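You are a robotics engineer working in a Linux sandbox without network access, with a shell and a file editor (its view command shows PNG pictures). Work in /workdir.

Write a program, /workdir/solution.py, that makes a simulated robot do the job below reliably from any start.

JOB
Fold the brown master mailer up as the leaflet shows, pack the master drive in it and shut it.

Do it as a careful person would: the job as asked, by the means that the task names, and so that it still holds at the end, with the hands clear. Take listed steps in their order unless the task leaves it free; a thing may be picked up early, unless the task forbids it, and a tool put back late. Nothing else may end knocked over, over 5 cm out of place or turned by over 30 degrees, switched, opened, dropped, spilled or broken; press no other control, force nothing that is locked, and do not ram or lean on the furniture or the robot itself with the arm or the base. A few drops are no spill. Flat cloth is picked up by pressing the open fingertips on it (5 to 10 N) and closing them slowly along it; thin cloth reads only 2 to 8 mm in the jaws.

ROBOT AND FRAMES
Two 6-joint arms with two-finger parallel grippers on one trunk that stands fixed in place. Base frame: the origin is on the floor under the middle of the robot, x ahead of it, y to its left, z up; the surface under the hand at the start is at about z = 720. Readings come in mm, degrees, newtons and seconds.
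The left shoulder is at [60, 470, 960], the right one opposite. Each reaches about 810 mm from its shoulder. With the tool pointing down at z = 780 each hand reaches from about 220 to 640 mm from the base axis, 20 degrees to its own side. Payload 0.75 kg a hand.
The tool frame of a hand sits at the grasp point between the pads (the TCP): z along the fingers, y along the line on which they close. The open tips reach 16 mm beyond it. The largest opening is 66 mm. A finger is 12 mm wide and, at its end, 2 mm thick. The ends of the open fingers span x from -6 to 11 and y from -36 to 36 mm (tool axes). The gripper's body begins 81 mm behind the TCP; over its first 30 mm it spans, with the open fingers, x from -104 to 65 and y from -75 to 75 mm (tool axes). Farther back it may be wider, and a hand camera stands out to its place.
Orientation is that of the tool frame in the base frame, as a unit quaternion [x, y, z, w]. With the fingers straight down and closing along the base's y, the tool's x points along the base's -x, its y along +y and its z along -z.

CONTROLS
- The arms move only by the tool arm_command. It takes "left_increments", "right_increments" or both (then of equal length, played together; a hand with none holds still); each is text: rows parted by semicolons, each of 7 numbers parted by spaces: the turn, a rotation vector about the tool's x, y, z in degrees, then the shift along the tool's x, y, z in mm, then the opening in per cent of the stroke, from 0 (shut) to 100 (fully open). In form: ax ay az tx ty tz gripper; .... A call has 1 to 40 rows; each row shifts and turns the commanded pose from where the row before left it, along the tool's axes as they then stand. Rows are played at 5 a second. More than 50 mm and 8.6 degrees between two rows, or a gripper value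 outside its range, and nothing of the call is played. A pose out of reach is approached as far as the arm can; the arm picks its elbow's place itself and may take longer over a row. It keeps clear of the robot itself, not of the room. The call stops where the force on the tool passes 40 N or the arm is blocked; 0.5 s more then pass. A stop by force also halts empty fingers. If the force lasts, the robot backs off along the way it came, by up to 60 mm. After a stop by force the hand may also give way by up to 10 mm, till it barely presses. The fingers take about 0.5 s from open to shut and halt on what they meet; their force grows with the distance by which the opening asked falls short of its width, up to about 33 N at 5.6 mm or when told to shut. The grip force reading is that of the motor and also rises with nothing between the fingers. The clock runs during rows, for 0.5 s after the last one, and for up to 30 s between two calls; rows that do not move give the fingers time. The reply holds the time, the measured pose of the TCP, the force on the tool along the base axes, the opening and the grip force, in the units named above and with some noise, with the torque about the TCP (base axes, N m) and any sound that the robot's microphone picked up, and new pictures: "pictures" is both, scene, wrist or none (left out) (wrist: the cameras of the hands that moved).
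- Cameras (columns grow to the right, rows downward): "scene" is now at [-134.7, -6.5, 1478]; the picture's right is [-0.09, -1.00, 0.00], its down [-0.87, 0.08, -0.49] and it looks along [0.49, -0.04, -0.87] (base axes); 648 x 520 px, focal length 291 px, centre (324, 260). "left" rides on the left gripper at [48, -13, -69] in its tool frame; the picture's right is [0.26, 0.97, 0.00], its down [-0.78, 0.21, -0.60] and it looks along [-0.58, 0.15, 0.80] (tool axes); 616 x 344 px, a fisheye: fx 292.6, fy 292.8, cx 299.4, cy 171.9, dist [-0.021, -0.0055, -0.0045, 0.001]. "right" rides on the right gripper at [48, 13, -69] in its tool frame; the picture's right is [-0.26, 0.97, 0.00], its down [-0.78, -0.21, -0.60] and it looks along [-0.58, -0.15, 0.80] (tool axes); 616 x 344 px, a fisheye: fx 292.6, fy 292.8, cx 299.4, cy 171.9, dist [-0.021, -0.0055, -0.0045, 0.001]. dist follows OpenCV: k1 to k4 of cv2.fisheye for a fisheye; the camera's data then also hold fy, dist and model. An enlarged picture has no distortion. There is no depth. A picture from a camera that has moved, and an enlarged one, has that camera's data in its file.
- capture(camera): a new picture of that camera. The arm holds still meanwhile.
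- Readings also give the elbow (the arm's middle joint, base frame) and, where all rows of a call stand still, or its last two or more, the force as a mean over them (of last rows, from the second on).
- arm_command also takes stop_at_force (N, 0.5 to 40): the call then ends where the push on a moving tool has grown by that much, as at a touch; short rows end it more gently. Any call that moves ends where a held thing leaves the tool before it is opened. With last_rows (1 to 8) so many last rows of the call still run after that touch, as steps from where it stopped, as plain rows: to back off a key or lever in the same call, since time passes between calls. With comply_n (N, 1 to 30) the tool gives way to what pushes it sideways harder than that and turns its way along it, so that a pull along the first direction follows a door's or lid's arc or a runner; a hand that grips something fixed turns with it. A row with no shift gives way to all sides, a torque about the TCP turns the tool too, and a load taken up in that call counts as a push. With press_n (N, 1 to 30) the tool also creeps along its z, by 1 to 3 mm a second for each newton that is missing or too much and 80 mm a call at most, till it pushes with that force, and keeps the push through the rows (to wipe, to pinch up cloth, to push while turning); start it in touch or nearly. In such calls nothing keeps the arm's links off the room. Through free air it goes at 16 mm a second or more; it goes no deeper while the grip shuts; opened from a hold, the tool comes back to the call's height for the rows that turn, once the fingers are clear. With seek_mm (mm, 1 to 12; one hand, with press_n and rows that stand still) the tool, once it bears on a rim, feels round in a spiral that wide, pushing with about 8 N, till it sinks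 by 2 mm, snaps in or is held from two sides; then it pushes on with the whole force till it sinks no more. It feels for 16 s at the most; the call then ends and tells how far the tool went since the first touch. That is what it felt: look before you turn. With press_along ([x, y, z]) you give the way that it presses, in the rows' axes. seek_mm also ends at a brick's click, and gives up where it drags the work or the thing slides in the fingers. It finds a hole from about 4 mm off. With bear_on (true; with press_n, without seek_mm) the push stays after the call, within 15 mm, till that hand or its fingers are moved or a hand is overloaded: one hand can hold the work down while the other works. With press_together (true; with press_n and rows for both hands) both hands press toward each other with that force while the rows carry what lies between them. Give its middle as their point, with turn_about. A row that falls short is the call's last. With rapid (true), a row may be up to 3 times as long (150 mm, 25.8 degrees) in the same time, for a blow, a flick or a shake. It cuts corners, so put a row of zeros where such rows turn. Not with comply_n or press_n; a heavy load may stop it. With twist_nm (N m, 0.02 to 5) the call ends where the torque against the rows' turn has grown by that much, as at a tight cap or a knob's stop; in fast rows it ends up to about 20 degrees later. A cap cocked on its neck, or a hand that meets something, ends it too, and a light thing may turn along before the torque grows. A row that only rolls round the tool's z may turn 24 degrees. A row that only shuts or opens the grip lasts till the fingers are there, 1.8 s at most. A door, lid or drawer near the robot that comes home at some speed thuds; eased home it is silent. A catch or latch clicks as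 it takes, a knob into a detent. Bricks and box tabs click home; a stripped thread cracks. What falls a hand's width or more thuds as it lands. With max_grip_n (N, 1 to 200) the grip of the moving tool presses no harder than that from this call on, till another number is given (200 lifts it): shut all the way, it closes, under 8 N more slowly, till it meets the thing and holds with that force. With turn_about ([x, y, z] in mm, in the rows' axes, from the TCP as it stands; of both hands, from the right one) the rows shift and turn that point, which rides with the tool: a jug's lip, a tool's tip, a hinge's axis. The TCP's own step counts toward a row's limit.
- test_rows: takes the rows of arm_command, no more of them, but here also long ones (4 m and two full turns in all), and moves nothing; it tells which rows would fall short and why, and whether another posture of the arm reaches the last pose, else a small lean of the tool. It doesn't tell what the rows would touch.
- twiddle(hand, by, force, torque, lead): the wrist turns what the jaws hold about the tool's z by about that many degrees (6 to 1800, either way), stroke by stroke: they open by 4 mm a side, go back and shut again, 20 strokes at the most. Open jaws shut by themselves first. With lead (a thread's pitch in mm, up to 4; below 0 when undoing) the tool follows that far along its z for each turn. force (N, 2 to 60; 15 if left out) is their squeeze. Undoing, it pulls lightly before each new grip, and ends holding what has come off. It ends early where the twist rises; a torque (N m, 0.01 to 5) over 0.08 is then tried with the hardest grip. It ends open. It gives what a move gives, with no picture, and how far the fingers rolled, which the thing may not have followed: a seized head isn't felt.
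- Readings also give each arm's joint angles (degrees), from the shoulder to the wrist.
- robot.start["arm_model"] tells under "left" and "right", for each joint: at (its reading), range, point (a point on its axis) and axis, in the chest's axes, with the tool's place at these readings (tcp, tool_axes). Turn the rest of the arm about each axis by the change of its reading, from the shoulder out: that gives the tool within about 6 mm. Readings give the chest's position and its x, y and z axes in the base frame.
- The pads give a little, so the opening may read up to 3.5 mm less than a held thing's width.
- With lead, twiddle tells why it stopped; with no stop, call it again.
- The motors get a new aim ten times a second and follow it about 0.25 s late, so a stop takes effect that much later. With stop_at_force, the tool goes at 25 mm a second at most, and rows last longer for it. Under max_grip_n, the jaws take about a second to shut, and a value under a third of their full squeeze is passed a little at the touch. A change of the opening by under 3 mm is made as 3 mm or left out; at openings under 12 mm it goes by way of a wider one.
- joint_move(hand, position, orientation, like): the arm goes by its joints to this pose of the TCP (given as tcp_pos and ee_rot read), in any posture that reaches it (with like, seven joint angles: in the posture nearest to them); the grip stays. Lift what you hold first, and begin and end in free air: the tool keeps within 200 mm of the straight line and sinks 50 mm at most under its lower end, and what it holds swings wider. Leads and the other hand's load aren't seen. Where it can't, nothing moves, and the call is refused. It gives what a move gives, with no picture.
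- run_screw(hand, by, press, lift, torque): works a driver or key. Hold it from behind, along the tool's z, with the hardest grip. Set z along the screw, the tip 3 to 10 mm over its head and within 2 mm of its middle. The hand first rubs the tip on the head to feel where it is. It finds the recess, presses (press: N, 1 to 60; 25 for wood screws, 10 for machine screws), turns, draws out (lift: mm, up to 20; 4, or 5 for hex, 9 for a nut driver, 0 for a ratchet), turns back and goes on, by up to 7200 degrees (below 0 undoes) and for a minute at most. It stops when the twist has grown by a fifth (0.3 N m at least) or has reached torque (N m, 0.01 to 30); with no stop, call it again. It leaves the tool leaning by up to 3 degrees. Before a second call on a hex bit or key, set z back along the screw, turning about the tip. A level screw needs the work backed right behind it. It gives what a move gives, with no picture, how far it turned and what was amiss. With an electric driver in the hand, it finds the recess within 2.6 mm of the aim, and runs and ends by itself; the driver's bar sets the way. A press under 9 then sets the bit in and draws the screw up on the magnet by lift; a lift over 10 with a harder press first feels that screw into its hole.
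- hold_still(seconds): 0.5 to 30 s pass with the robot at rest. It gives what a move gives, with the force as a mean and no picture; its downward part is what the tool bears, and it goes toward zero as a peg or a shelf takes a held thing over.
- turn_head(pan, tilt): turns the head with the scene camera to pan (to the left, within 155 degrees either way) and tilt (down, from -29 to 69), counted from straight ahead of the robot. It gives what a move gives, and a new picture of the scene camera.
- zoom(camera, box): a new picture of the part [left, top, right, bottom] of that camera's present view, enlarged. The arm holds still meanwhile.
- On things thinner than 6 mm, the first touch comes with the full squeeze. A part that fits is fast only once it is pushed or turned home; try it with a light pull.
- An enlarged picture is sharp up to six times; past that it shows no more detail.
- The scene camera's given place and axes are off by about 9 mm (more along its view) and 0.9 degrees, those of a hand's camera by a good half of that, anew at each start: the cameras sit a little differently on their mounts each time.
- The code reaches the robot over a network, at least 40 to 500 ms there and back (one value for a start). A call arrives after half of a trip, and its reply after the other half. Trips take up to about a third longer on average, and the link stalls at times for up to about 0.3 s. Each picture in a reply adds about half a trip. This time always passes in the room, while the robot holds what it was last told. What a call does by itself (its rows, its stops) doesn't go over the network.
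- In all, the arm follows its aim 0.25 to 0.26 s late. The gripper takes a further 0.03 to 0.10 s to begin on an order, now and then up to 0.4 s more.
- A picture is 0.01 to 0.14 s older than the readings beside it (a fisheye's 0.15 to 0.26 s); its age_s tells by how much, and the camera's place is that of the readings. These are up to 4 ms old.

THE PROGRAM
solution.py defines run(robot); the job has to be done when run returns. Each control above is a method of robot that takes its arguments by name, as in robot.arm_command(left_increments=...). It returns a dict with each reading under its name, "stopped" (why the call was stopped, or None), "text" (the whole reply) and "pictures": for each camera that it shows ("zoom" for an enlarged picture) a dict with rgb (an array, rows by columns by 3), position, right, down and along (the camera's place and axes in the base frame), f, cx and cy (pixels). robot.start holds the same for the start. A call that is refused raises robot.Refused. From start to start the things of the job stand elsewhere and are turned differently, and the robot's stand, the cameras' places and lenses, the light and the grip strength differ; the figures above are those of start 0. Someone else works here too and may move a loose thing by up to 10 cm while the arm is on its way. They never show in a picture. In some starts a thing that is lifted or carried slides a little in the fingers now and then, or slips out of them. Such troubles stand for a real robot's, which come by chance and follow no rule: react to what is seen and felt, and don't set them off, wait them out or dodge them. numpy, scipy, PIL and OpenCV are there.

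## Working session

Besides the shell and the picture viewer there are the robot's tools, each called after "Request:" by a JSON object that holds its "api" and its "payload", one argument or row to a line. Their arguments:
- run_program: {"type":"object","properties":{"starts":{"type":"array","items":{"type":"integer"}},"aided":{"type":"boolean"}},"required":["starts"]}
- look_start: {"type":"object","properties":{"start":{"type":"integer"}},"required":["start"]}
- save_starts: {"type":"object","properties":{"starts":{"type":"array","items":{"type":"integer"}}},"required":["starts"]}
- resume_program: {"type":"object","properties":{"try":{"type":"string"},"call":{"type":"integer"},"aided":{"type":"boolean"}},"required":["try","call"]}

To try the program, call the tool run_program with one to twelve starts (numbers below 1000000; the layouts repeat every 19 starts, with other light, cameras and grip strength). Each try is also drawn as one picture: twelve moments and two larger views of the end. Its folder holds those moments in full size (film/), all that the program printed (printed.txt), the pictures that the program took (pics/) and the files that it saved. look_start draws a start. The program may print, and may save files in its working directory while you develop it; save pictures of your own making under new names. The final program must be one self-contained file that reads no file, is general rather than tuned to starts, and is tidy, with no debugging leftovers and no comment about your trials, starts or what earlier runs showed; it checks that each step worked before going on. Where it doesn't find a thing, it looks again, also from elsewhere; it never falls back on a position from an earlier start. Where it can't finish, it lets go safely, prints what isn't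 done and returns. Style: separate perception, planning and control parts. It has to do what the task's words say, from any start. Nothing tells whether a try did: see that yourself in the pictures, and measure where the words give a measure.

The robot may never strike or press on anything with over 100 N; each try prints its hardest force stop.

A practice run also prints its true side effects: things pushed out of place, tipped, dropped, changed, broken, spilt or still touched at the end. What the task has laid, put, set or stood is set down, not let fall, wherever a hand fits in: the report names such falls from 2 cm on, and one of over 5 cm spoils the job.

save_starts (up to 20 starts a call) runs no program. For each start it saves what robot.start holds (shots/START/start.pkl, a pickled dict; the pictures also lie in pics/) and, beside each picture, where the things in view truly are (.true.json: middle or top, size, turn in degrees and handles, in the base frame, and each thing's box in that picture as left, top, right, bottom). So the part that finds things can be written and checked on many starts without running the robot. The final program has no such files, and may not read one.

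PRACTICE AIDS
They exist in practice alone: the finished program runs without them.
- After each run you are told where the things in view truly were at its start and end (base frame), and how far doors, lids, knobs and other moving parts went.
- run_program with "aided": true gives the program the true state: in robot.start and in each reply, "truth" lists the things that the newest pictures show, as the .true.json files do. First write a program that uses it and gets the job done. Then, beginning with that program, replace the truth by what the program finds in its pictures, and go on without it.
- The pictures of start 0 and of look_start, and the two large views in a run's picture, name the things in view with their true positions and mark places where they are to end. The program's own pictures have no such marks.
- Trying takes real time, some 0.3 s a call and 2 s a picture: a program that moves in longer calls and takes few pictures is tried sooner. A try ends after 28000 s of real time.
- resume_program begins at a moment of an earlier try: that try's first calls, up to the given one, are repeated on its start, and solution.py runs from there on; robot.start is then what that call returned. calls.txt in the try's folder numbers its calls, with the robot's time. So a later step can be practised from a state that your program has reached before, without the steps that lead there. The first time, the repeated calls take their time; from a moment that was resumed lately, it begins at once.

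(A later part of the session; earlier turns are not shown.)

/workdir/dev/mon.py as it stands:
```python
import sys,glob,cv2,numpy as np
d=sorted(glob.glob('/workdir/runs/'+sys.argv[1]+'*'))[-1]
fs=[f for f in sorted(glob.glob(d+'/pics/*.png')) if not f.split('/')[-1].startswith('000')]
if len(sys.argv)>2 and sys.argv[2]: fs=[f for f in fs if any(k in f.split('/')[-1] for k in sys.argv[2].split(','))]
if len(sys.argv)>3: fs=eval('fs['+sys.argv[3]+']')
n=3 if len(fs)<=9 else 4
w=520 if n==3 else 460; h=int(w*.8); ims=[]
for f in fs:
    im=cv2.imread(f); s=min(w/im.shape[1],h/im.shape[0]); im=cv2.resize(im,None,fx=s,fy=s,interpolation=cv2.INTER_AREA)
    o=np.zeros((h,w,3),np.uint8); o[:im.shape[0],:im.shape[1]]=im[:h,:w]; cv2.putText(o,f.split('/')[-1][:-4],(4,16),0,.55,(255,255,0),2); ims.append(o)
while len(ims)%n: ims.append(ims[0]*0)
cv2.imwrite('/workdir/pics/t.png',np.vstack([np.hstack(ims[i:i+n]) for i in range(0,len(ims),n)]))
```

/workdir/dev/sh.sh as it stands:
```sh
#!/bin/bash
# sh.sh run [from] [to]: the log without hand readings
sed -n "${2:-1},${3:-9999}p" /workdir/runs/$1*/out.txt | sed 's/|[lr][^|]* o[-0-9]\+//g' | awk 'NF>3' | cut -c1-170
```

```bash
cd /workdir; dev/sh.sh 031 24 68; sed -n '69,95p' runs/031*/out.txt | cut -c1-170;  python3 dev/mon.py 031 zoom
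```

```text
25 92 back_wall (385 108 -92) B=81 lid=-0 lbe=-14 lw=2  
26 95 unhold (385 107 -92)  
27 97 hold rbe=-14  
28 100 hold (386 108 -93) B=84 lid=-2  
29 104 back_wall (350 111 -91 t52) B=78 lid=-0 ro=5 F=52  
30 107 hold (349 111 -91 t52) 
32 111 back_wall (379 108 -93 t20) ro=4 F=20  
34 117 back_wall (387 107 -93) ro=1  
38 124 hold (388 108 -93)  
39 128 front_wall (387 108 -93)  
42 137 front_wall (388 108 -93) lfe=-5 rfe=-7 F=141  
43 146 hold (389 108 -93) lfe=-26 rfe=-26 F=147 
45 150 front_wall (389 109 -93) lfe=-11 rfe=-11 F=87  
49 164 grab F=89  
51 172 ear (392 107 -95) lfe=157  
52 174 ear lfe=83  
54 182 ear (391 108 -95) B=70 lbe=158  
55 184 ear lbe=83  
57 188 let_go (391 108 -94) F=87  
59 199 grab (391 106 -96)  
61 206 ear (392 107 -95) B=72 rfe=148 F=89  
62 209 ear rfe=78  
64 216 ear B=67 rbe=168  
65 219 ear (393 107 -95) rbe=88  
67 222 straighten (392 107 -95)  
68 224 straighten (393 107 -95) B=91  
69 226 straighten B=88 |r 170 96 106 e 1 4 1 F 3 -3 2 o0 
70 228 side_wall |r 210 -8 10 e 1 0 1 F -1 1 -1 o0 
71 230 side_wall (394 111 -96 t10) lo=6 lt=2 li=2 |l -42 -61 43 e 0 0 -2 F -1 -3 2 o2 
72 232 side_wall |r 185 -6 9 e 2 1 -0 F -2 2 -2 o0 
73 234 side_wall (395 109 -96) lo=1 ro=14 rt=8 ri=7 |l -39 -59 32 e -1 1 -2 F 3 1 -8 o2 |r 181 -5 13 e 3 2 -3 F -2 -1 3 o0 
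74 242 side_wall (394 107 -96) B=86 rfe=89 ro=87 rt=72 ri=77 |r 65 -9 28 e 8 0 -11 F 8 0 2 o47 
75 0 zoom 
76 246 side_wall (396 109 -95) rbe=90 ro=90 rt=87 |r 78 -6 31 e -3 5 8 F -7 1 -10 o17 
77 248 side_wall |r 85 -6 31 e -2 5 5 F 3 -2 2 o16 
78 0 zoom 
79 251 side_wall (393 106 -97) B=85 rbe=88 rfe=86 ro=57 rt=51 ri=46 |r 86 -31 80 e 1 1 -0 F 5 -1 2 o30 
80 0 capt 
81 255 let_go rfe=84 ro=50 rt=47 ri=43 F=87 |l -90 -69 113 e -1 1 -1 F -1 -2 2 o36 
82 260 grab |l -188 -29 130 e 2 1 -0 F 0 2 -0 o0 |r 90 -66 110 e 0 1 -0 F 5 -2 1 o39 
83 264 grab lid=-2 ro=37 |r 42 -58 32 e 1 -2 -2 F -2 1 -6 o2 
84 266 side_wall |l -208 -7 9 e 1 1 -0 F -1 1 -2 o0 
85 268 side_wall (397 100 -98 t9) rfe=80 ro=39 |r 42 -62 44 e 0 -1 -1 F 5 -2 2 o2 
86 269 side_wall (397 98 -98 t9) |l -188 -15 7 e -2 0 -2 F 1 -2 1 o0 
87 272 side_wall (397 103 -98) B=83 lo=16 lt=9 li=8 rfe=84 F=89 |l -181 -17 13 e -2 -2 -3 F 1 0 3 o0 |r 42 -58 31 e 3 3 -3 F -7 2 -8 o2 
88 279 side_wall (396 106 -97) lbe=89 lfe=89 lo=88 lt=59 li=95 |l -61 -17 30 e -4 -6 -9 F -3 0 -2 o47 
89 0 zoom 
90 283 side_wall (397 106 -97) lo=90 lt=72 li=99 |l -72 -10 27 e 7 1 4 F 2 5 -11 o14 
91 285 side_wall (397 106 -98) lt=69 li=111 |l -80 -10 27 e 4 3 1 F -1 -3 4 o8 
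92 0 zoom 
93 288 side_wall (395 109 -96) lbe=84 lfe=86 lo=50 lt=42 li=60 |l -83 -35 78 e 0 -1 -2 F -3 -3 2 o31 
94 0 capt 
95 292 let_go (395 108 -96) lfe=84 rfe=82 F=87 |r 91 -67 112 e -1 2 -2 F 4 -2 1 o36 
```

View /workdir/pics/t.png

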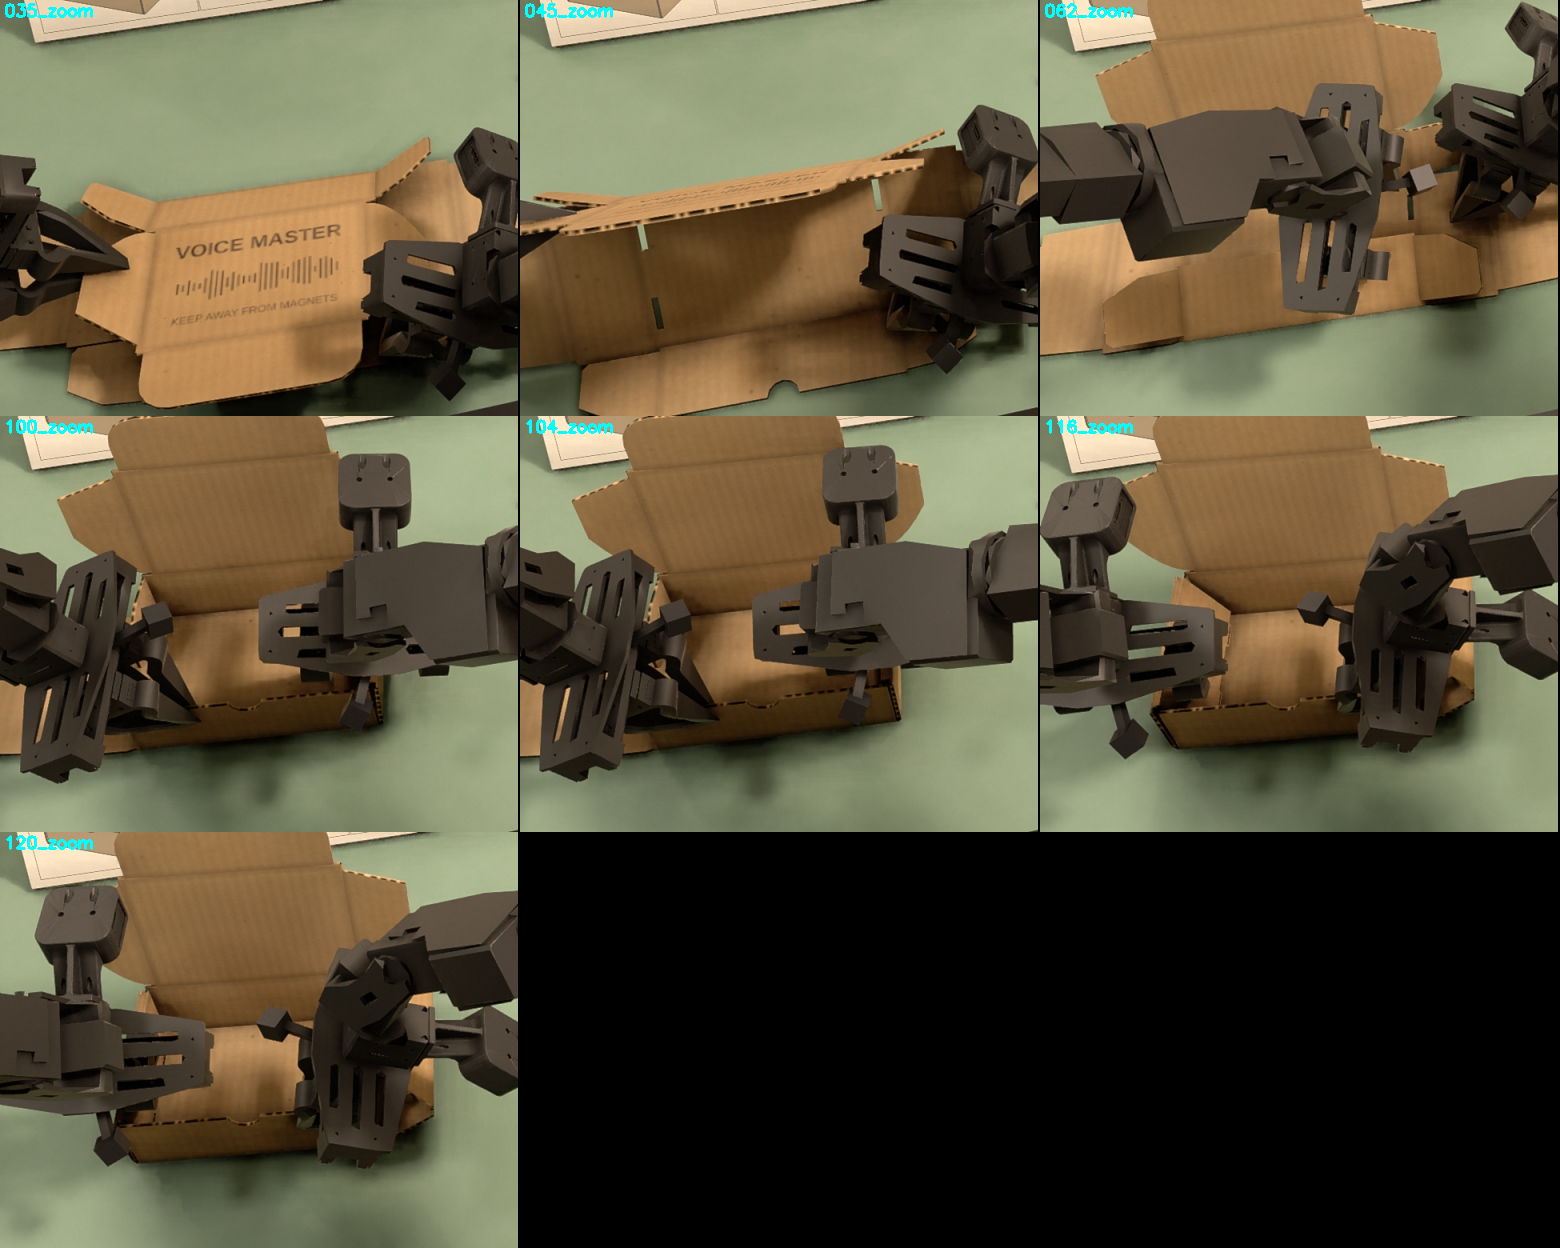

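```bash
cd /workdir; ls; ls src dev runs | head -100; wc -l src/*.py dev/*.py
```

```text
__pycache__
dev
pics
runs
shots
solution.py
src
start0
dev:
an1.py
an2.py
an3.py
an4.py
an5.py
an6.py
an7.py
an8.py
ctl.py
e1.py
e10.py
e11.py
e12.py
e13.py
e2.py
e3.py
e4.py
e5.py
e6.py
e7.py
e8.py
e9.py
fit0.py
geo.py
harness.py
he_004_start12.pkl
he_004_start5.pkl
kin.py
lay.py
lib0.py
lo.py
mk.sh
mon.py
plat.py
rect.py
rep.py
sh.sh
sk.py
tab.py

runs:
002_start0
003_start8
004_start12
004_start5
005_start12
005_start3
005_start6
006_start14
007_start14
008_start14
009_start14
010_start14
011_start14
012_start14
013_start14
014_start14
015_start14
016_start14
017_start14
018_start14
019_start14
020_start12
021_start12
022_start12
023_start12
024_start12
025_start12
026_start12
027_start12
028_start12
029_start12
030_start12
031_start12

src:
a_math.py
b_model.py
c_arm.py
e_plan.py
f_rig.py
   79 src/a_math.py
   66 src/b_model.py
   59 src/c_arm.py
   56 src/e_plan.py
  139 src/f_rig.py
   21 dev/an1.py
   16 dev/an2.py
   24 dev/an3.py
   22 dev/an4.py
   31 dev/an5.py
   39 dev/an6.py
   26 dev/an7.py
   12 dev/an8.py
  111 dev/ctl.py
   23 dev/e1.py
   33 dev/e10.py
   38 dev/e11.py
    9 dev/e12.py
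   39 dev/e13.py
   23 dev/e2.py
   44 dev/e3.py
   24 dev/e4.py
   24 dev/e5.py
   37 dev/e6.py
   37 dev/e7.py
   22 dev/e8.py
   29 dev/e9.py
   70 dev/fit0.py
   38 dev/geo.py
   81 dev/harness.py
   29 dev/kin.py
   18 dev/lay.py
   55 dev/lib0.py
   11 dev/lo.py
   12 dev/mon.py
   21 dev/plat.py
   17 dev/rect.py
  155 dev/rep.py
  204 dev/sk.py
   10 dev/tab.py
 1804 total
```

```bash
cd /workdir; cat src/a_math.py src/b_model.py src/c_arm.py
```

```text
"""Fold the roll-end mailer, pack the drive in it and shut it.

Parts: geometry and models, perception, planning (tool paths) and control.
Lengths are in mm, angles in degrees and forces in newtons.
"""
import cv2
import numpy as np
from scipy.optimize import least_squares
from scipy.spatial.transform import Rotation

# ======================================================================
# Geometry
# ======================================================================

TABLE_Z = 720.0


def sind(a):
    return np.sin(np.radians(a))


def cosd(a):
    return np.cos(np.radians(a))


def unit(v):
    v = np.asarray(v, float)
    return v / np.linalg.norm(v)


def cross(a, b):
    return np.array([a[1] * b[2] - a[2] * b[1], a[2] * b[0] - a[0] * b[2], a[0] * b[1] - a[1] * b[0]])


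def wrap(angle, period=360.0):
    return (angle + period / 2) % period - period / 2


def frame(rot=np.eye(3), pos=(0, 0, 0)):
    out = np.eye(4)
    out[:3, :3], out[:3, 3] = rot, pos
    return out


def shift(*pos):
    return frame(pos=pos)


def turn(axis, angle, about=(0, 0, 0)):
    """Turn by an angle about a unit axis through a point."""
    x, y, z = axis
    skew = np.array([[0, -z, y], [z, 0, -x], [-y, x, 0]], float)
    rot = np.eye(3) + sind(angle) * skew + (1 - cosd(angle)) * skew @ skew
    return frame(rot, about - rot @ about)


def inverse(pose):
    return frame(pose[:3, :3].T, -pose[:3, :3].T @ pose[:3, 3])


def apply(pose, points):
    return np.asarray(points, float) @ pose[:3, :3].T + pose[:3, 3]


def rotvec(rot):
    return np.degrees(Rotation.from_matrix(rot).as_rotvec())


def spin(vector):
    return Rotation.from_rotvec(np.radians(vector)).as_matrix()


def on_table(x, y, yaw):
    return shift(x, y, TABLE_Z) @ turn((0, 0, 1), yaw)


def yaw_of(pose):
    return np.degrees(np.arctan2(pose[1, 0], pose[0, 0]))


# ======================================================================
# The mailer: u runs to the right, v towards the lid, z up from the table
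# ======================================================================

CARD = 3.0
MID = CARD / 2
HALF_LENGTH, HALF_WIDTH, WALL = 88.3, 56.5, 53.0
LID_HINGE, TUCK_HINGE, TUCK_END = 109.6, 219.2, 266.0
EAR_HINGE, WING_HINGE, WING_EDGE, SIDE_EDGE = 84.8, 77.0, 119.5, 197.0
TOP_HINGE, INNER_HINGE = 141.2, 148.1
LEFT, RIGHT = -1, 1


def mirrored(outline):
    return [(-u, v) for u, v in reversed(outline)]


def whole(half):
    return half + mirrored(half)


def make_panels():
    """Panel name -> (parent, point on its crease, outward direction, outline in the flat blank)."""
    panels = {
        "base": (None, None, None, whole([(88.3, -56.5), (88.3, 56.5)])),
        "front": ("base", (0, -HALF_WIDTH), (0, -1),
                  whole([(0.1, -99), (5, -100.5), (8.6, -104), (10.2, -109.5), (84.8, -109.5), (84.8, -56.5)])),
        "back": ("base", (0, HALF_WIDTH), (0, 1), whole([(84.8, 56.5), (84.8, 109.6)])),
        "lid": ("back", (0, LID_HINGE), (0, 1), whole([(77, 109.6), (77, 219.2)])),
        "tuck": ("lid", (0, TUCK_HINGE), (0, 1),
                 whole([(71.5, 219.2), (71.5, 245), (69, 254), (62, 262), (52, 266)])),
    }
    ear = [(84.8, 59.6), (132, 59.6), (135.6, 63), (135.6, 91.5), (111, 105.8), (84.8, 107.5)]
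    right_half = {
        "back ear": ("back", EAR_HINGE, ear),
        "front ear": ("front", EAR_HINGE, [(u, -v) for u, v in reversed(ear)]),
        "outer": ("base", HALF_LENGTH, [(88.3, -58), (141.2, -58), (141.2, 58), (88.3, 58)]),
        "top": ("outer", TOP_HINGE, [(141.2, -54.5), (148.1, -54.5), (148.1, 54.5), (141.2, 54.5)]),
        "inner": ("top", INNER_HINGE, [(148.1, -54.5), (197, -51.3), (197, -41), (200, -39), (200, -21), (197, -19),
                                       (197, 19), (200, 21), (200, 39), (197, 41), (197, 51.3), (148.1, 54.5)]),
        "wing": ("lid", WING_HINGE, [(77, 113), (88, 114.5), (101, 128), (111, 142.5), (119.5, 158.5),
                                     (119.5, 198), (77, 213)]),
    }
    for side in (LEFT, RIGHT):
        for name, (parent, hinge, outline) in right_half.items():
            parent = (parent, side) if parent in right_half else parent
            panels[name, side] = (parent, (side * hinge, 0), (side, 0), outline if side > 0 else mirrored(outline))
    return panels


PANELS = make_panels()


def panel_pose(name, angles):
    """Takes points of the flat blank to where they lie at these crease angles."""
    parent, hinge, outward, _ = PANELS[name]
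    if parent is None:
        return np.eye(4)
    fold = turn((outward[1], -outward[0], 0), angles.get(name, 0.0), np.array([*hinge, MID]))
    return panel_pose(parent, angles) @ fold


def panel_point(name, angles, u, v, z=0.0):
    return apply(panel_pose(name, angles), (u, v, z))


# ======================================================================
# The arms
# ======================================================================

HAND = {LEFT: "left", RIGHT: "right"}
TIP = np.array([3.0, 0.0, 16.0])
STROKE = 66.0
JOINTS = [0, 1, 3, 4, 5, 6]
STIFFNESS = np.radians([80, 265, 227, 60, 100, 30]) * 1000  # N mm per degree


class Kinematics:
    """Forward and inverse kinematics of one arm, from the robot's own arm model."""

    def __init__(self, model, chest):
        self.home = np.array(model["at"])[JOINTS]
        self.points = np.array(model["point"])[JOINTS] + chest
        self.axes = np.array([unit(model["axis"][j]) for j in JOINTS])
        self.limits = np.array(model["range"])[JOINTS]
        left, _, right = np.linalg.svd(np.array(model["tool_axes"]).T)
        self.tool = frame(left @ right, np.array(model["tcp"]) + chest)

    def chain(self, q):
        """The tool's pose, and each joint's axis and a point on it."""
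        pose, axes, points = np.eye(4), [], []
        for axis, point, angle in zip(self.axes, self.points, q - self.home):
            axes.append(pose[:3, :3] @ axis)
            points.append(apply(pose, point))
            pose = pose @ turn(axis, angle, point)
        return pose @ self.tool, np.array(axes), np.array(points)

    def solve(self, goal, q):
        """Joint angles for a tool pose, next to q, and the distance by which they miss it."""
        q = np.array(q, float)
        for _ in range(60):
            pose, axes, points = self.chain(q)
            error = np.r_[goal[:3, 3] - pose[:3, 3], 200 * np.radians(rotvec(goal[:3, :3] @ pose[:3, :3].T))]
            if np.abs(error).max() < 0.01:
                break
            jacobian = np.vstack([np.cross(axes, pose[:3, 3] - points).T, 200 * axes.T])
            step = np.degrees(np.linalg.solve(jacobian.T @ jacobian + 4 * np.eye(6), jacobian.T @ error))
            q += step * min(1.0, 17 / np.abs(step).max())
        return q, np.abs(error).max()

    def droop(self, q):
        """Per joint: how far it sags under the arm's weight, and half the width of its friction band."""
        pose, axes, points = self.chain(q)
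        mass = [0.7 * points[4] + 0.3 * pose[:3, 3] if j < 3 else pose[:3, 3] for j in range(6)]
        lever = np.array([cross(mass[j] - points[j], (0, 0, -1)) @ axes[j] for j in range(6)])
        sag = np.array([0, lever[1] / 453, lever[2] / 541, 0.04 + 0.0038 * lever[3], -0.03, 0.04])
        band = np.array([0.13, abs(lever[1]) / 579, abs(lever[2]) / 541, 0.32, 0.22, 0.22])
        return sag, band

    def give(self, q, force, at):
        """How far each joint gives way when a point of the tool pushes with this force."""
        pose, axes, points = self.chain(q)
        return np.cross(axes, apply(pose, at) - points) @ force / STIFFNESS
```

```bash
cd /workdir; cat src/e_plan.py src/f_rig.py
```

```text
# ======================================================================
# Planning: fingertip paths in the mailer's frame
# ======================================================================


class Way:
    """A waypoint: a frame at the fingertip, the opening, which finger is meant and the force it is to exert."""

    def __init__(self, pose, gap=0.0, offset=0.0, force=(0, 0, 0)):
        self.pose, self.gap, self.offset, self.force = pose, gap, offset, np.asarray(force, float)

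    @property
    def tip(self):
        return self.pose[:3, 3]

    @property
    def contact(self):
        return TIP + (0, self.offset, 0)

    @property
    def tcp(self):
        return self.pose @ shift(*-self.contact)

    def seen_from(self, pose):
        return Way(pose @ self.pose, self.gap, self.offset, pose[:3, :3] @ self.force)

    def but(self, by=(0, 0, 0), back=0.0, gap=None, force=(0, 0, 0)):
        """The same waypoint, shifted, drawn back along the fingers or with another opening or force."""
        pose = shift(*by) @ self.pose @ shift(0, 0, -back)
        return Way(pose, self.gap if gap is None else gap, self.offset, force)

    def towards(self, other, part):
        rot = self.pose[:3, :3] @ spin(part * rotvec(self.pose[:3, :3].T @ other.pose[:3, :3]))
        mix = [a + (b - a) * part for a, b in ((self.tip, other.tip), (self.gap, other.gap),
                                               (self.offset, other.offset), (self.force, other.force))]
        return Way(frame(rot, mix[0]), *mix[1:])


def way(side, tip, out=0.0, back=0.0, roll=0.0, gap=0.0, finger=(0, 0), force=(0, 0, 0)):
    """A waypoint for the hand of one side.

    The hand leans `out` to its own side and `back` towards the lid. At roll 0 the fingers close along u; roll 90
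    turns the bulky side of the hand towards the other hand. `finger`, a direction, puts the fingertip
    on that side at `tip`, not the middle between the two.
    """
    along = -unit((side * np.tan(np.radians(out)), np.tan(np.radians(back)), 1))
    x = np.array([side * sind(roll), -cosd(roll), 0])
    x = unit(x - along * (x @ along))
    pose = frame(np.column_stack([x, cross(along, x), along]), tip)
    return Way(pose, gap, np.sign(pose[:2, 1] @ finger) * (gap / 2 + 1), force)


def steps(first, last, size):
    return np.linspace(first, last, max(1, int(np.ceil(abs(last - first) / size))) + 1)


# ======================================================================
# Control
# ======================================================================


class Trouble(Exception):
    """A step could not be done."""


class Arm:
    """Turns waypoints into rows, making up for the joints' sag, friction and softness."""

    def __init__(self, side, reading):
        self.name = HAND[side]
        self.model = Kinematics(reading["arm_model"][self.name], np.array([0, 0, reading["chest position"][2]]))
        self.rub = np.zeros(6)
        self.take_over(reading, STROKE)

    def measured(self, reading):
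        return frame(Rotation.from_quat(reading[self.name + "_ee_rot"]).as_matrix(), reading[self.name + "_tcp_pos"])

    def take_over(self, reading, gap):
        """Go on from where the arm has come to rest."""
        self.command = self.measured(reading)
        self.way = Way(self.command @ shift(*TIP), gap)
        self.q = self.model.solve(self.command, np.array(reading[self.name + "_joint angles"])[JOINTS])[0]

    def spread(self, ways, speed):
        """Fill in waypoints, one for each row."""
        filled, last = [], self.way
        for goal in ways:
            length = max(np.linalg.norm(goal.tip - last.tip), np.linalg.norm(goal.tcp[:3, 3] - last.tcp[:3, 3]) / 2)
            angle = np.linalg.norm(rotvec(last.pose[:3, :3].T @ goal.pose[:3, :3]))
            count = int(np.ceil(max(5 * length / speed, angle / 6.5, np.linalg.norm(goal.force - last.force) / 3,
                                    abs(goal.gap - last.gap) / 22, 0.5)))
            filled += [last.towards(goal, (i + 1) / count) for i in range(count)]
            last = goal
        return filled

    def joints_for(self, goal, q):
        q, miss = self.model.solve(goal.tcp, q)
        low, high = self.model.limits.T
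        return q, miss < 0.5 and q[2] > 8 and (q > low + 2).all() and (q < high - 2).all()

    def swing(self, goal):
        """Waypoints of a move by the joints, for big turns of the wrist."""
        for roll in (0, 120, -120):
            q = self.joints_for(goal, (40, 35, 85, 20, 65, roll))[0]
            q, fits = self.joints_for(goal, np.r_[q[:5], wrap(q[5])])
            if fits and q[4] > 0:
                break
        ways = []
        for part in steps(0, 1, 6 / max(6, np.abs(q - self.q).max()))[1:]:
            between = self.way.but().towards(goal, part)
            between.pose = self.model.chain(self.q + (q - self.q) * part)[0] @ shift(*between.contact)
            ways.append(between)
        return ways

    def rows(self, ways):
        rows = []
        for goal in ways:
            q, fits = self.joints_for(goal, self.q)
            if not fits:
                raise Trouble(f"the {self.name} hand cannot reach {goal.tip.round()} {q.round()}")
            self.rub = np.clip(self.rub + (q - self.q) / 0.08, -1, 1)
            sag, band = self.model.droop(q)
            aim = self.model.chain(q - sag + band * self.rub + self.model.give(q, goal.force, goal.contact))[0]
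            step = inverse(self.command) @ aim
            rows.append([*rotvec(step[:3, :3]), *step[:3, 3], np.clip(100 * goal.gap / STROKE, 0, 100)])
            self.q, self.way, self.command = q, goal, aim
        return "; ".join(" ".join(f"{value:.4f}" for value in row) for row in rows)


class Rig:
    """Both arms. Waypoints are given in a work frame, mostly the mailer's."""

    def __init__(self, robot):
        self.robot, self.reading = robot, robot.start
        self.arms = {side: Arm(side, robot.start) for side in HAND}
        self.work = np.eye(4)

    def reset(self, side):
        """Make the commanded pose known by a joint move to where the hand is meant to be."""
        arm = self.arms[side]
        pose = arm.way.tcp
        self.reading = self.robot.joint_move(hand=arm.name, position=pose[:3, 3].tolist(),
                                             orientation=Rotation.from_matrix(pose[:3, :3]).as_quat().tolist())
        arm.command = pose

    def way(self, side):
        return self.arms[side].way.seen_from(inverse(self.work))

    def tip(self, side):
        arm = self.arms[side]
        return apply(inverse(self.work) @ arm.measured(self.reading), arm.way.contact)

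    def force(self, side):
        """The force that the hand exerts."""
        return -self.work[:3, :3].T @ self.reading[HAND[side] + "_wrist_force"]

    def opening(self, side):
        return self.reading[HAND[side] + "_opening"]

    def wait(self, seconds):
        self.reading = self.robot.hold_still(seconds=seconds)

    def go(self, side, *ways, speed=120):
        return self.together({side: ways}, speed)

    def local(self, ways):
        return [w.seen_from(inverse(self.work)) for w in ways]

    def spread(self, side, ways, speed):
        return self.local(self.arms[side].spread([w.seen_from(self.work) for w in ways], speed))

    def swing(self, goals):
        """Move by the joints, through free air."""
        return self.together({side: self.local(self.arms[side].swing(goal.seen_from(self.work)))
                              for side, goal in goals.items()}, 200)

    def together(self, paths, speed=120):
        """Move along waypoints; false if the robot stopped on the way."""
        paths = {side: self.arms[side].spread([w.seen_from(self.work) for w in ways], speed)
                 for side, ways in paths.items()}
        count = max(map(len, paths.values()))
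        for first in range(0, count, 40):
            rows = {}
            for side, ways in paths.items():
                part = [ways[min(i, len(ways) - 1)] for i in range(first, min(count, first + 40))]
                rows[HAND[side] + "_increments"] = self.arms[side].rows(part)
            self.reading = self.robot.arm_command(pictures="none", **rows)
            if self.reading["stopped"] or "out of reach" in self.reading["text"]:
                for side in paths:
                    self.arms[side].take_over(self.reading, self.arms[side].way.gap)
                    self.reset(side)
                return False
        return True
```

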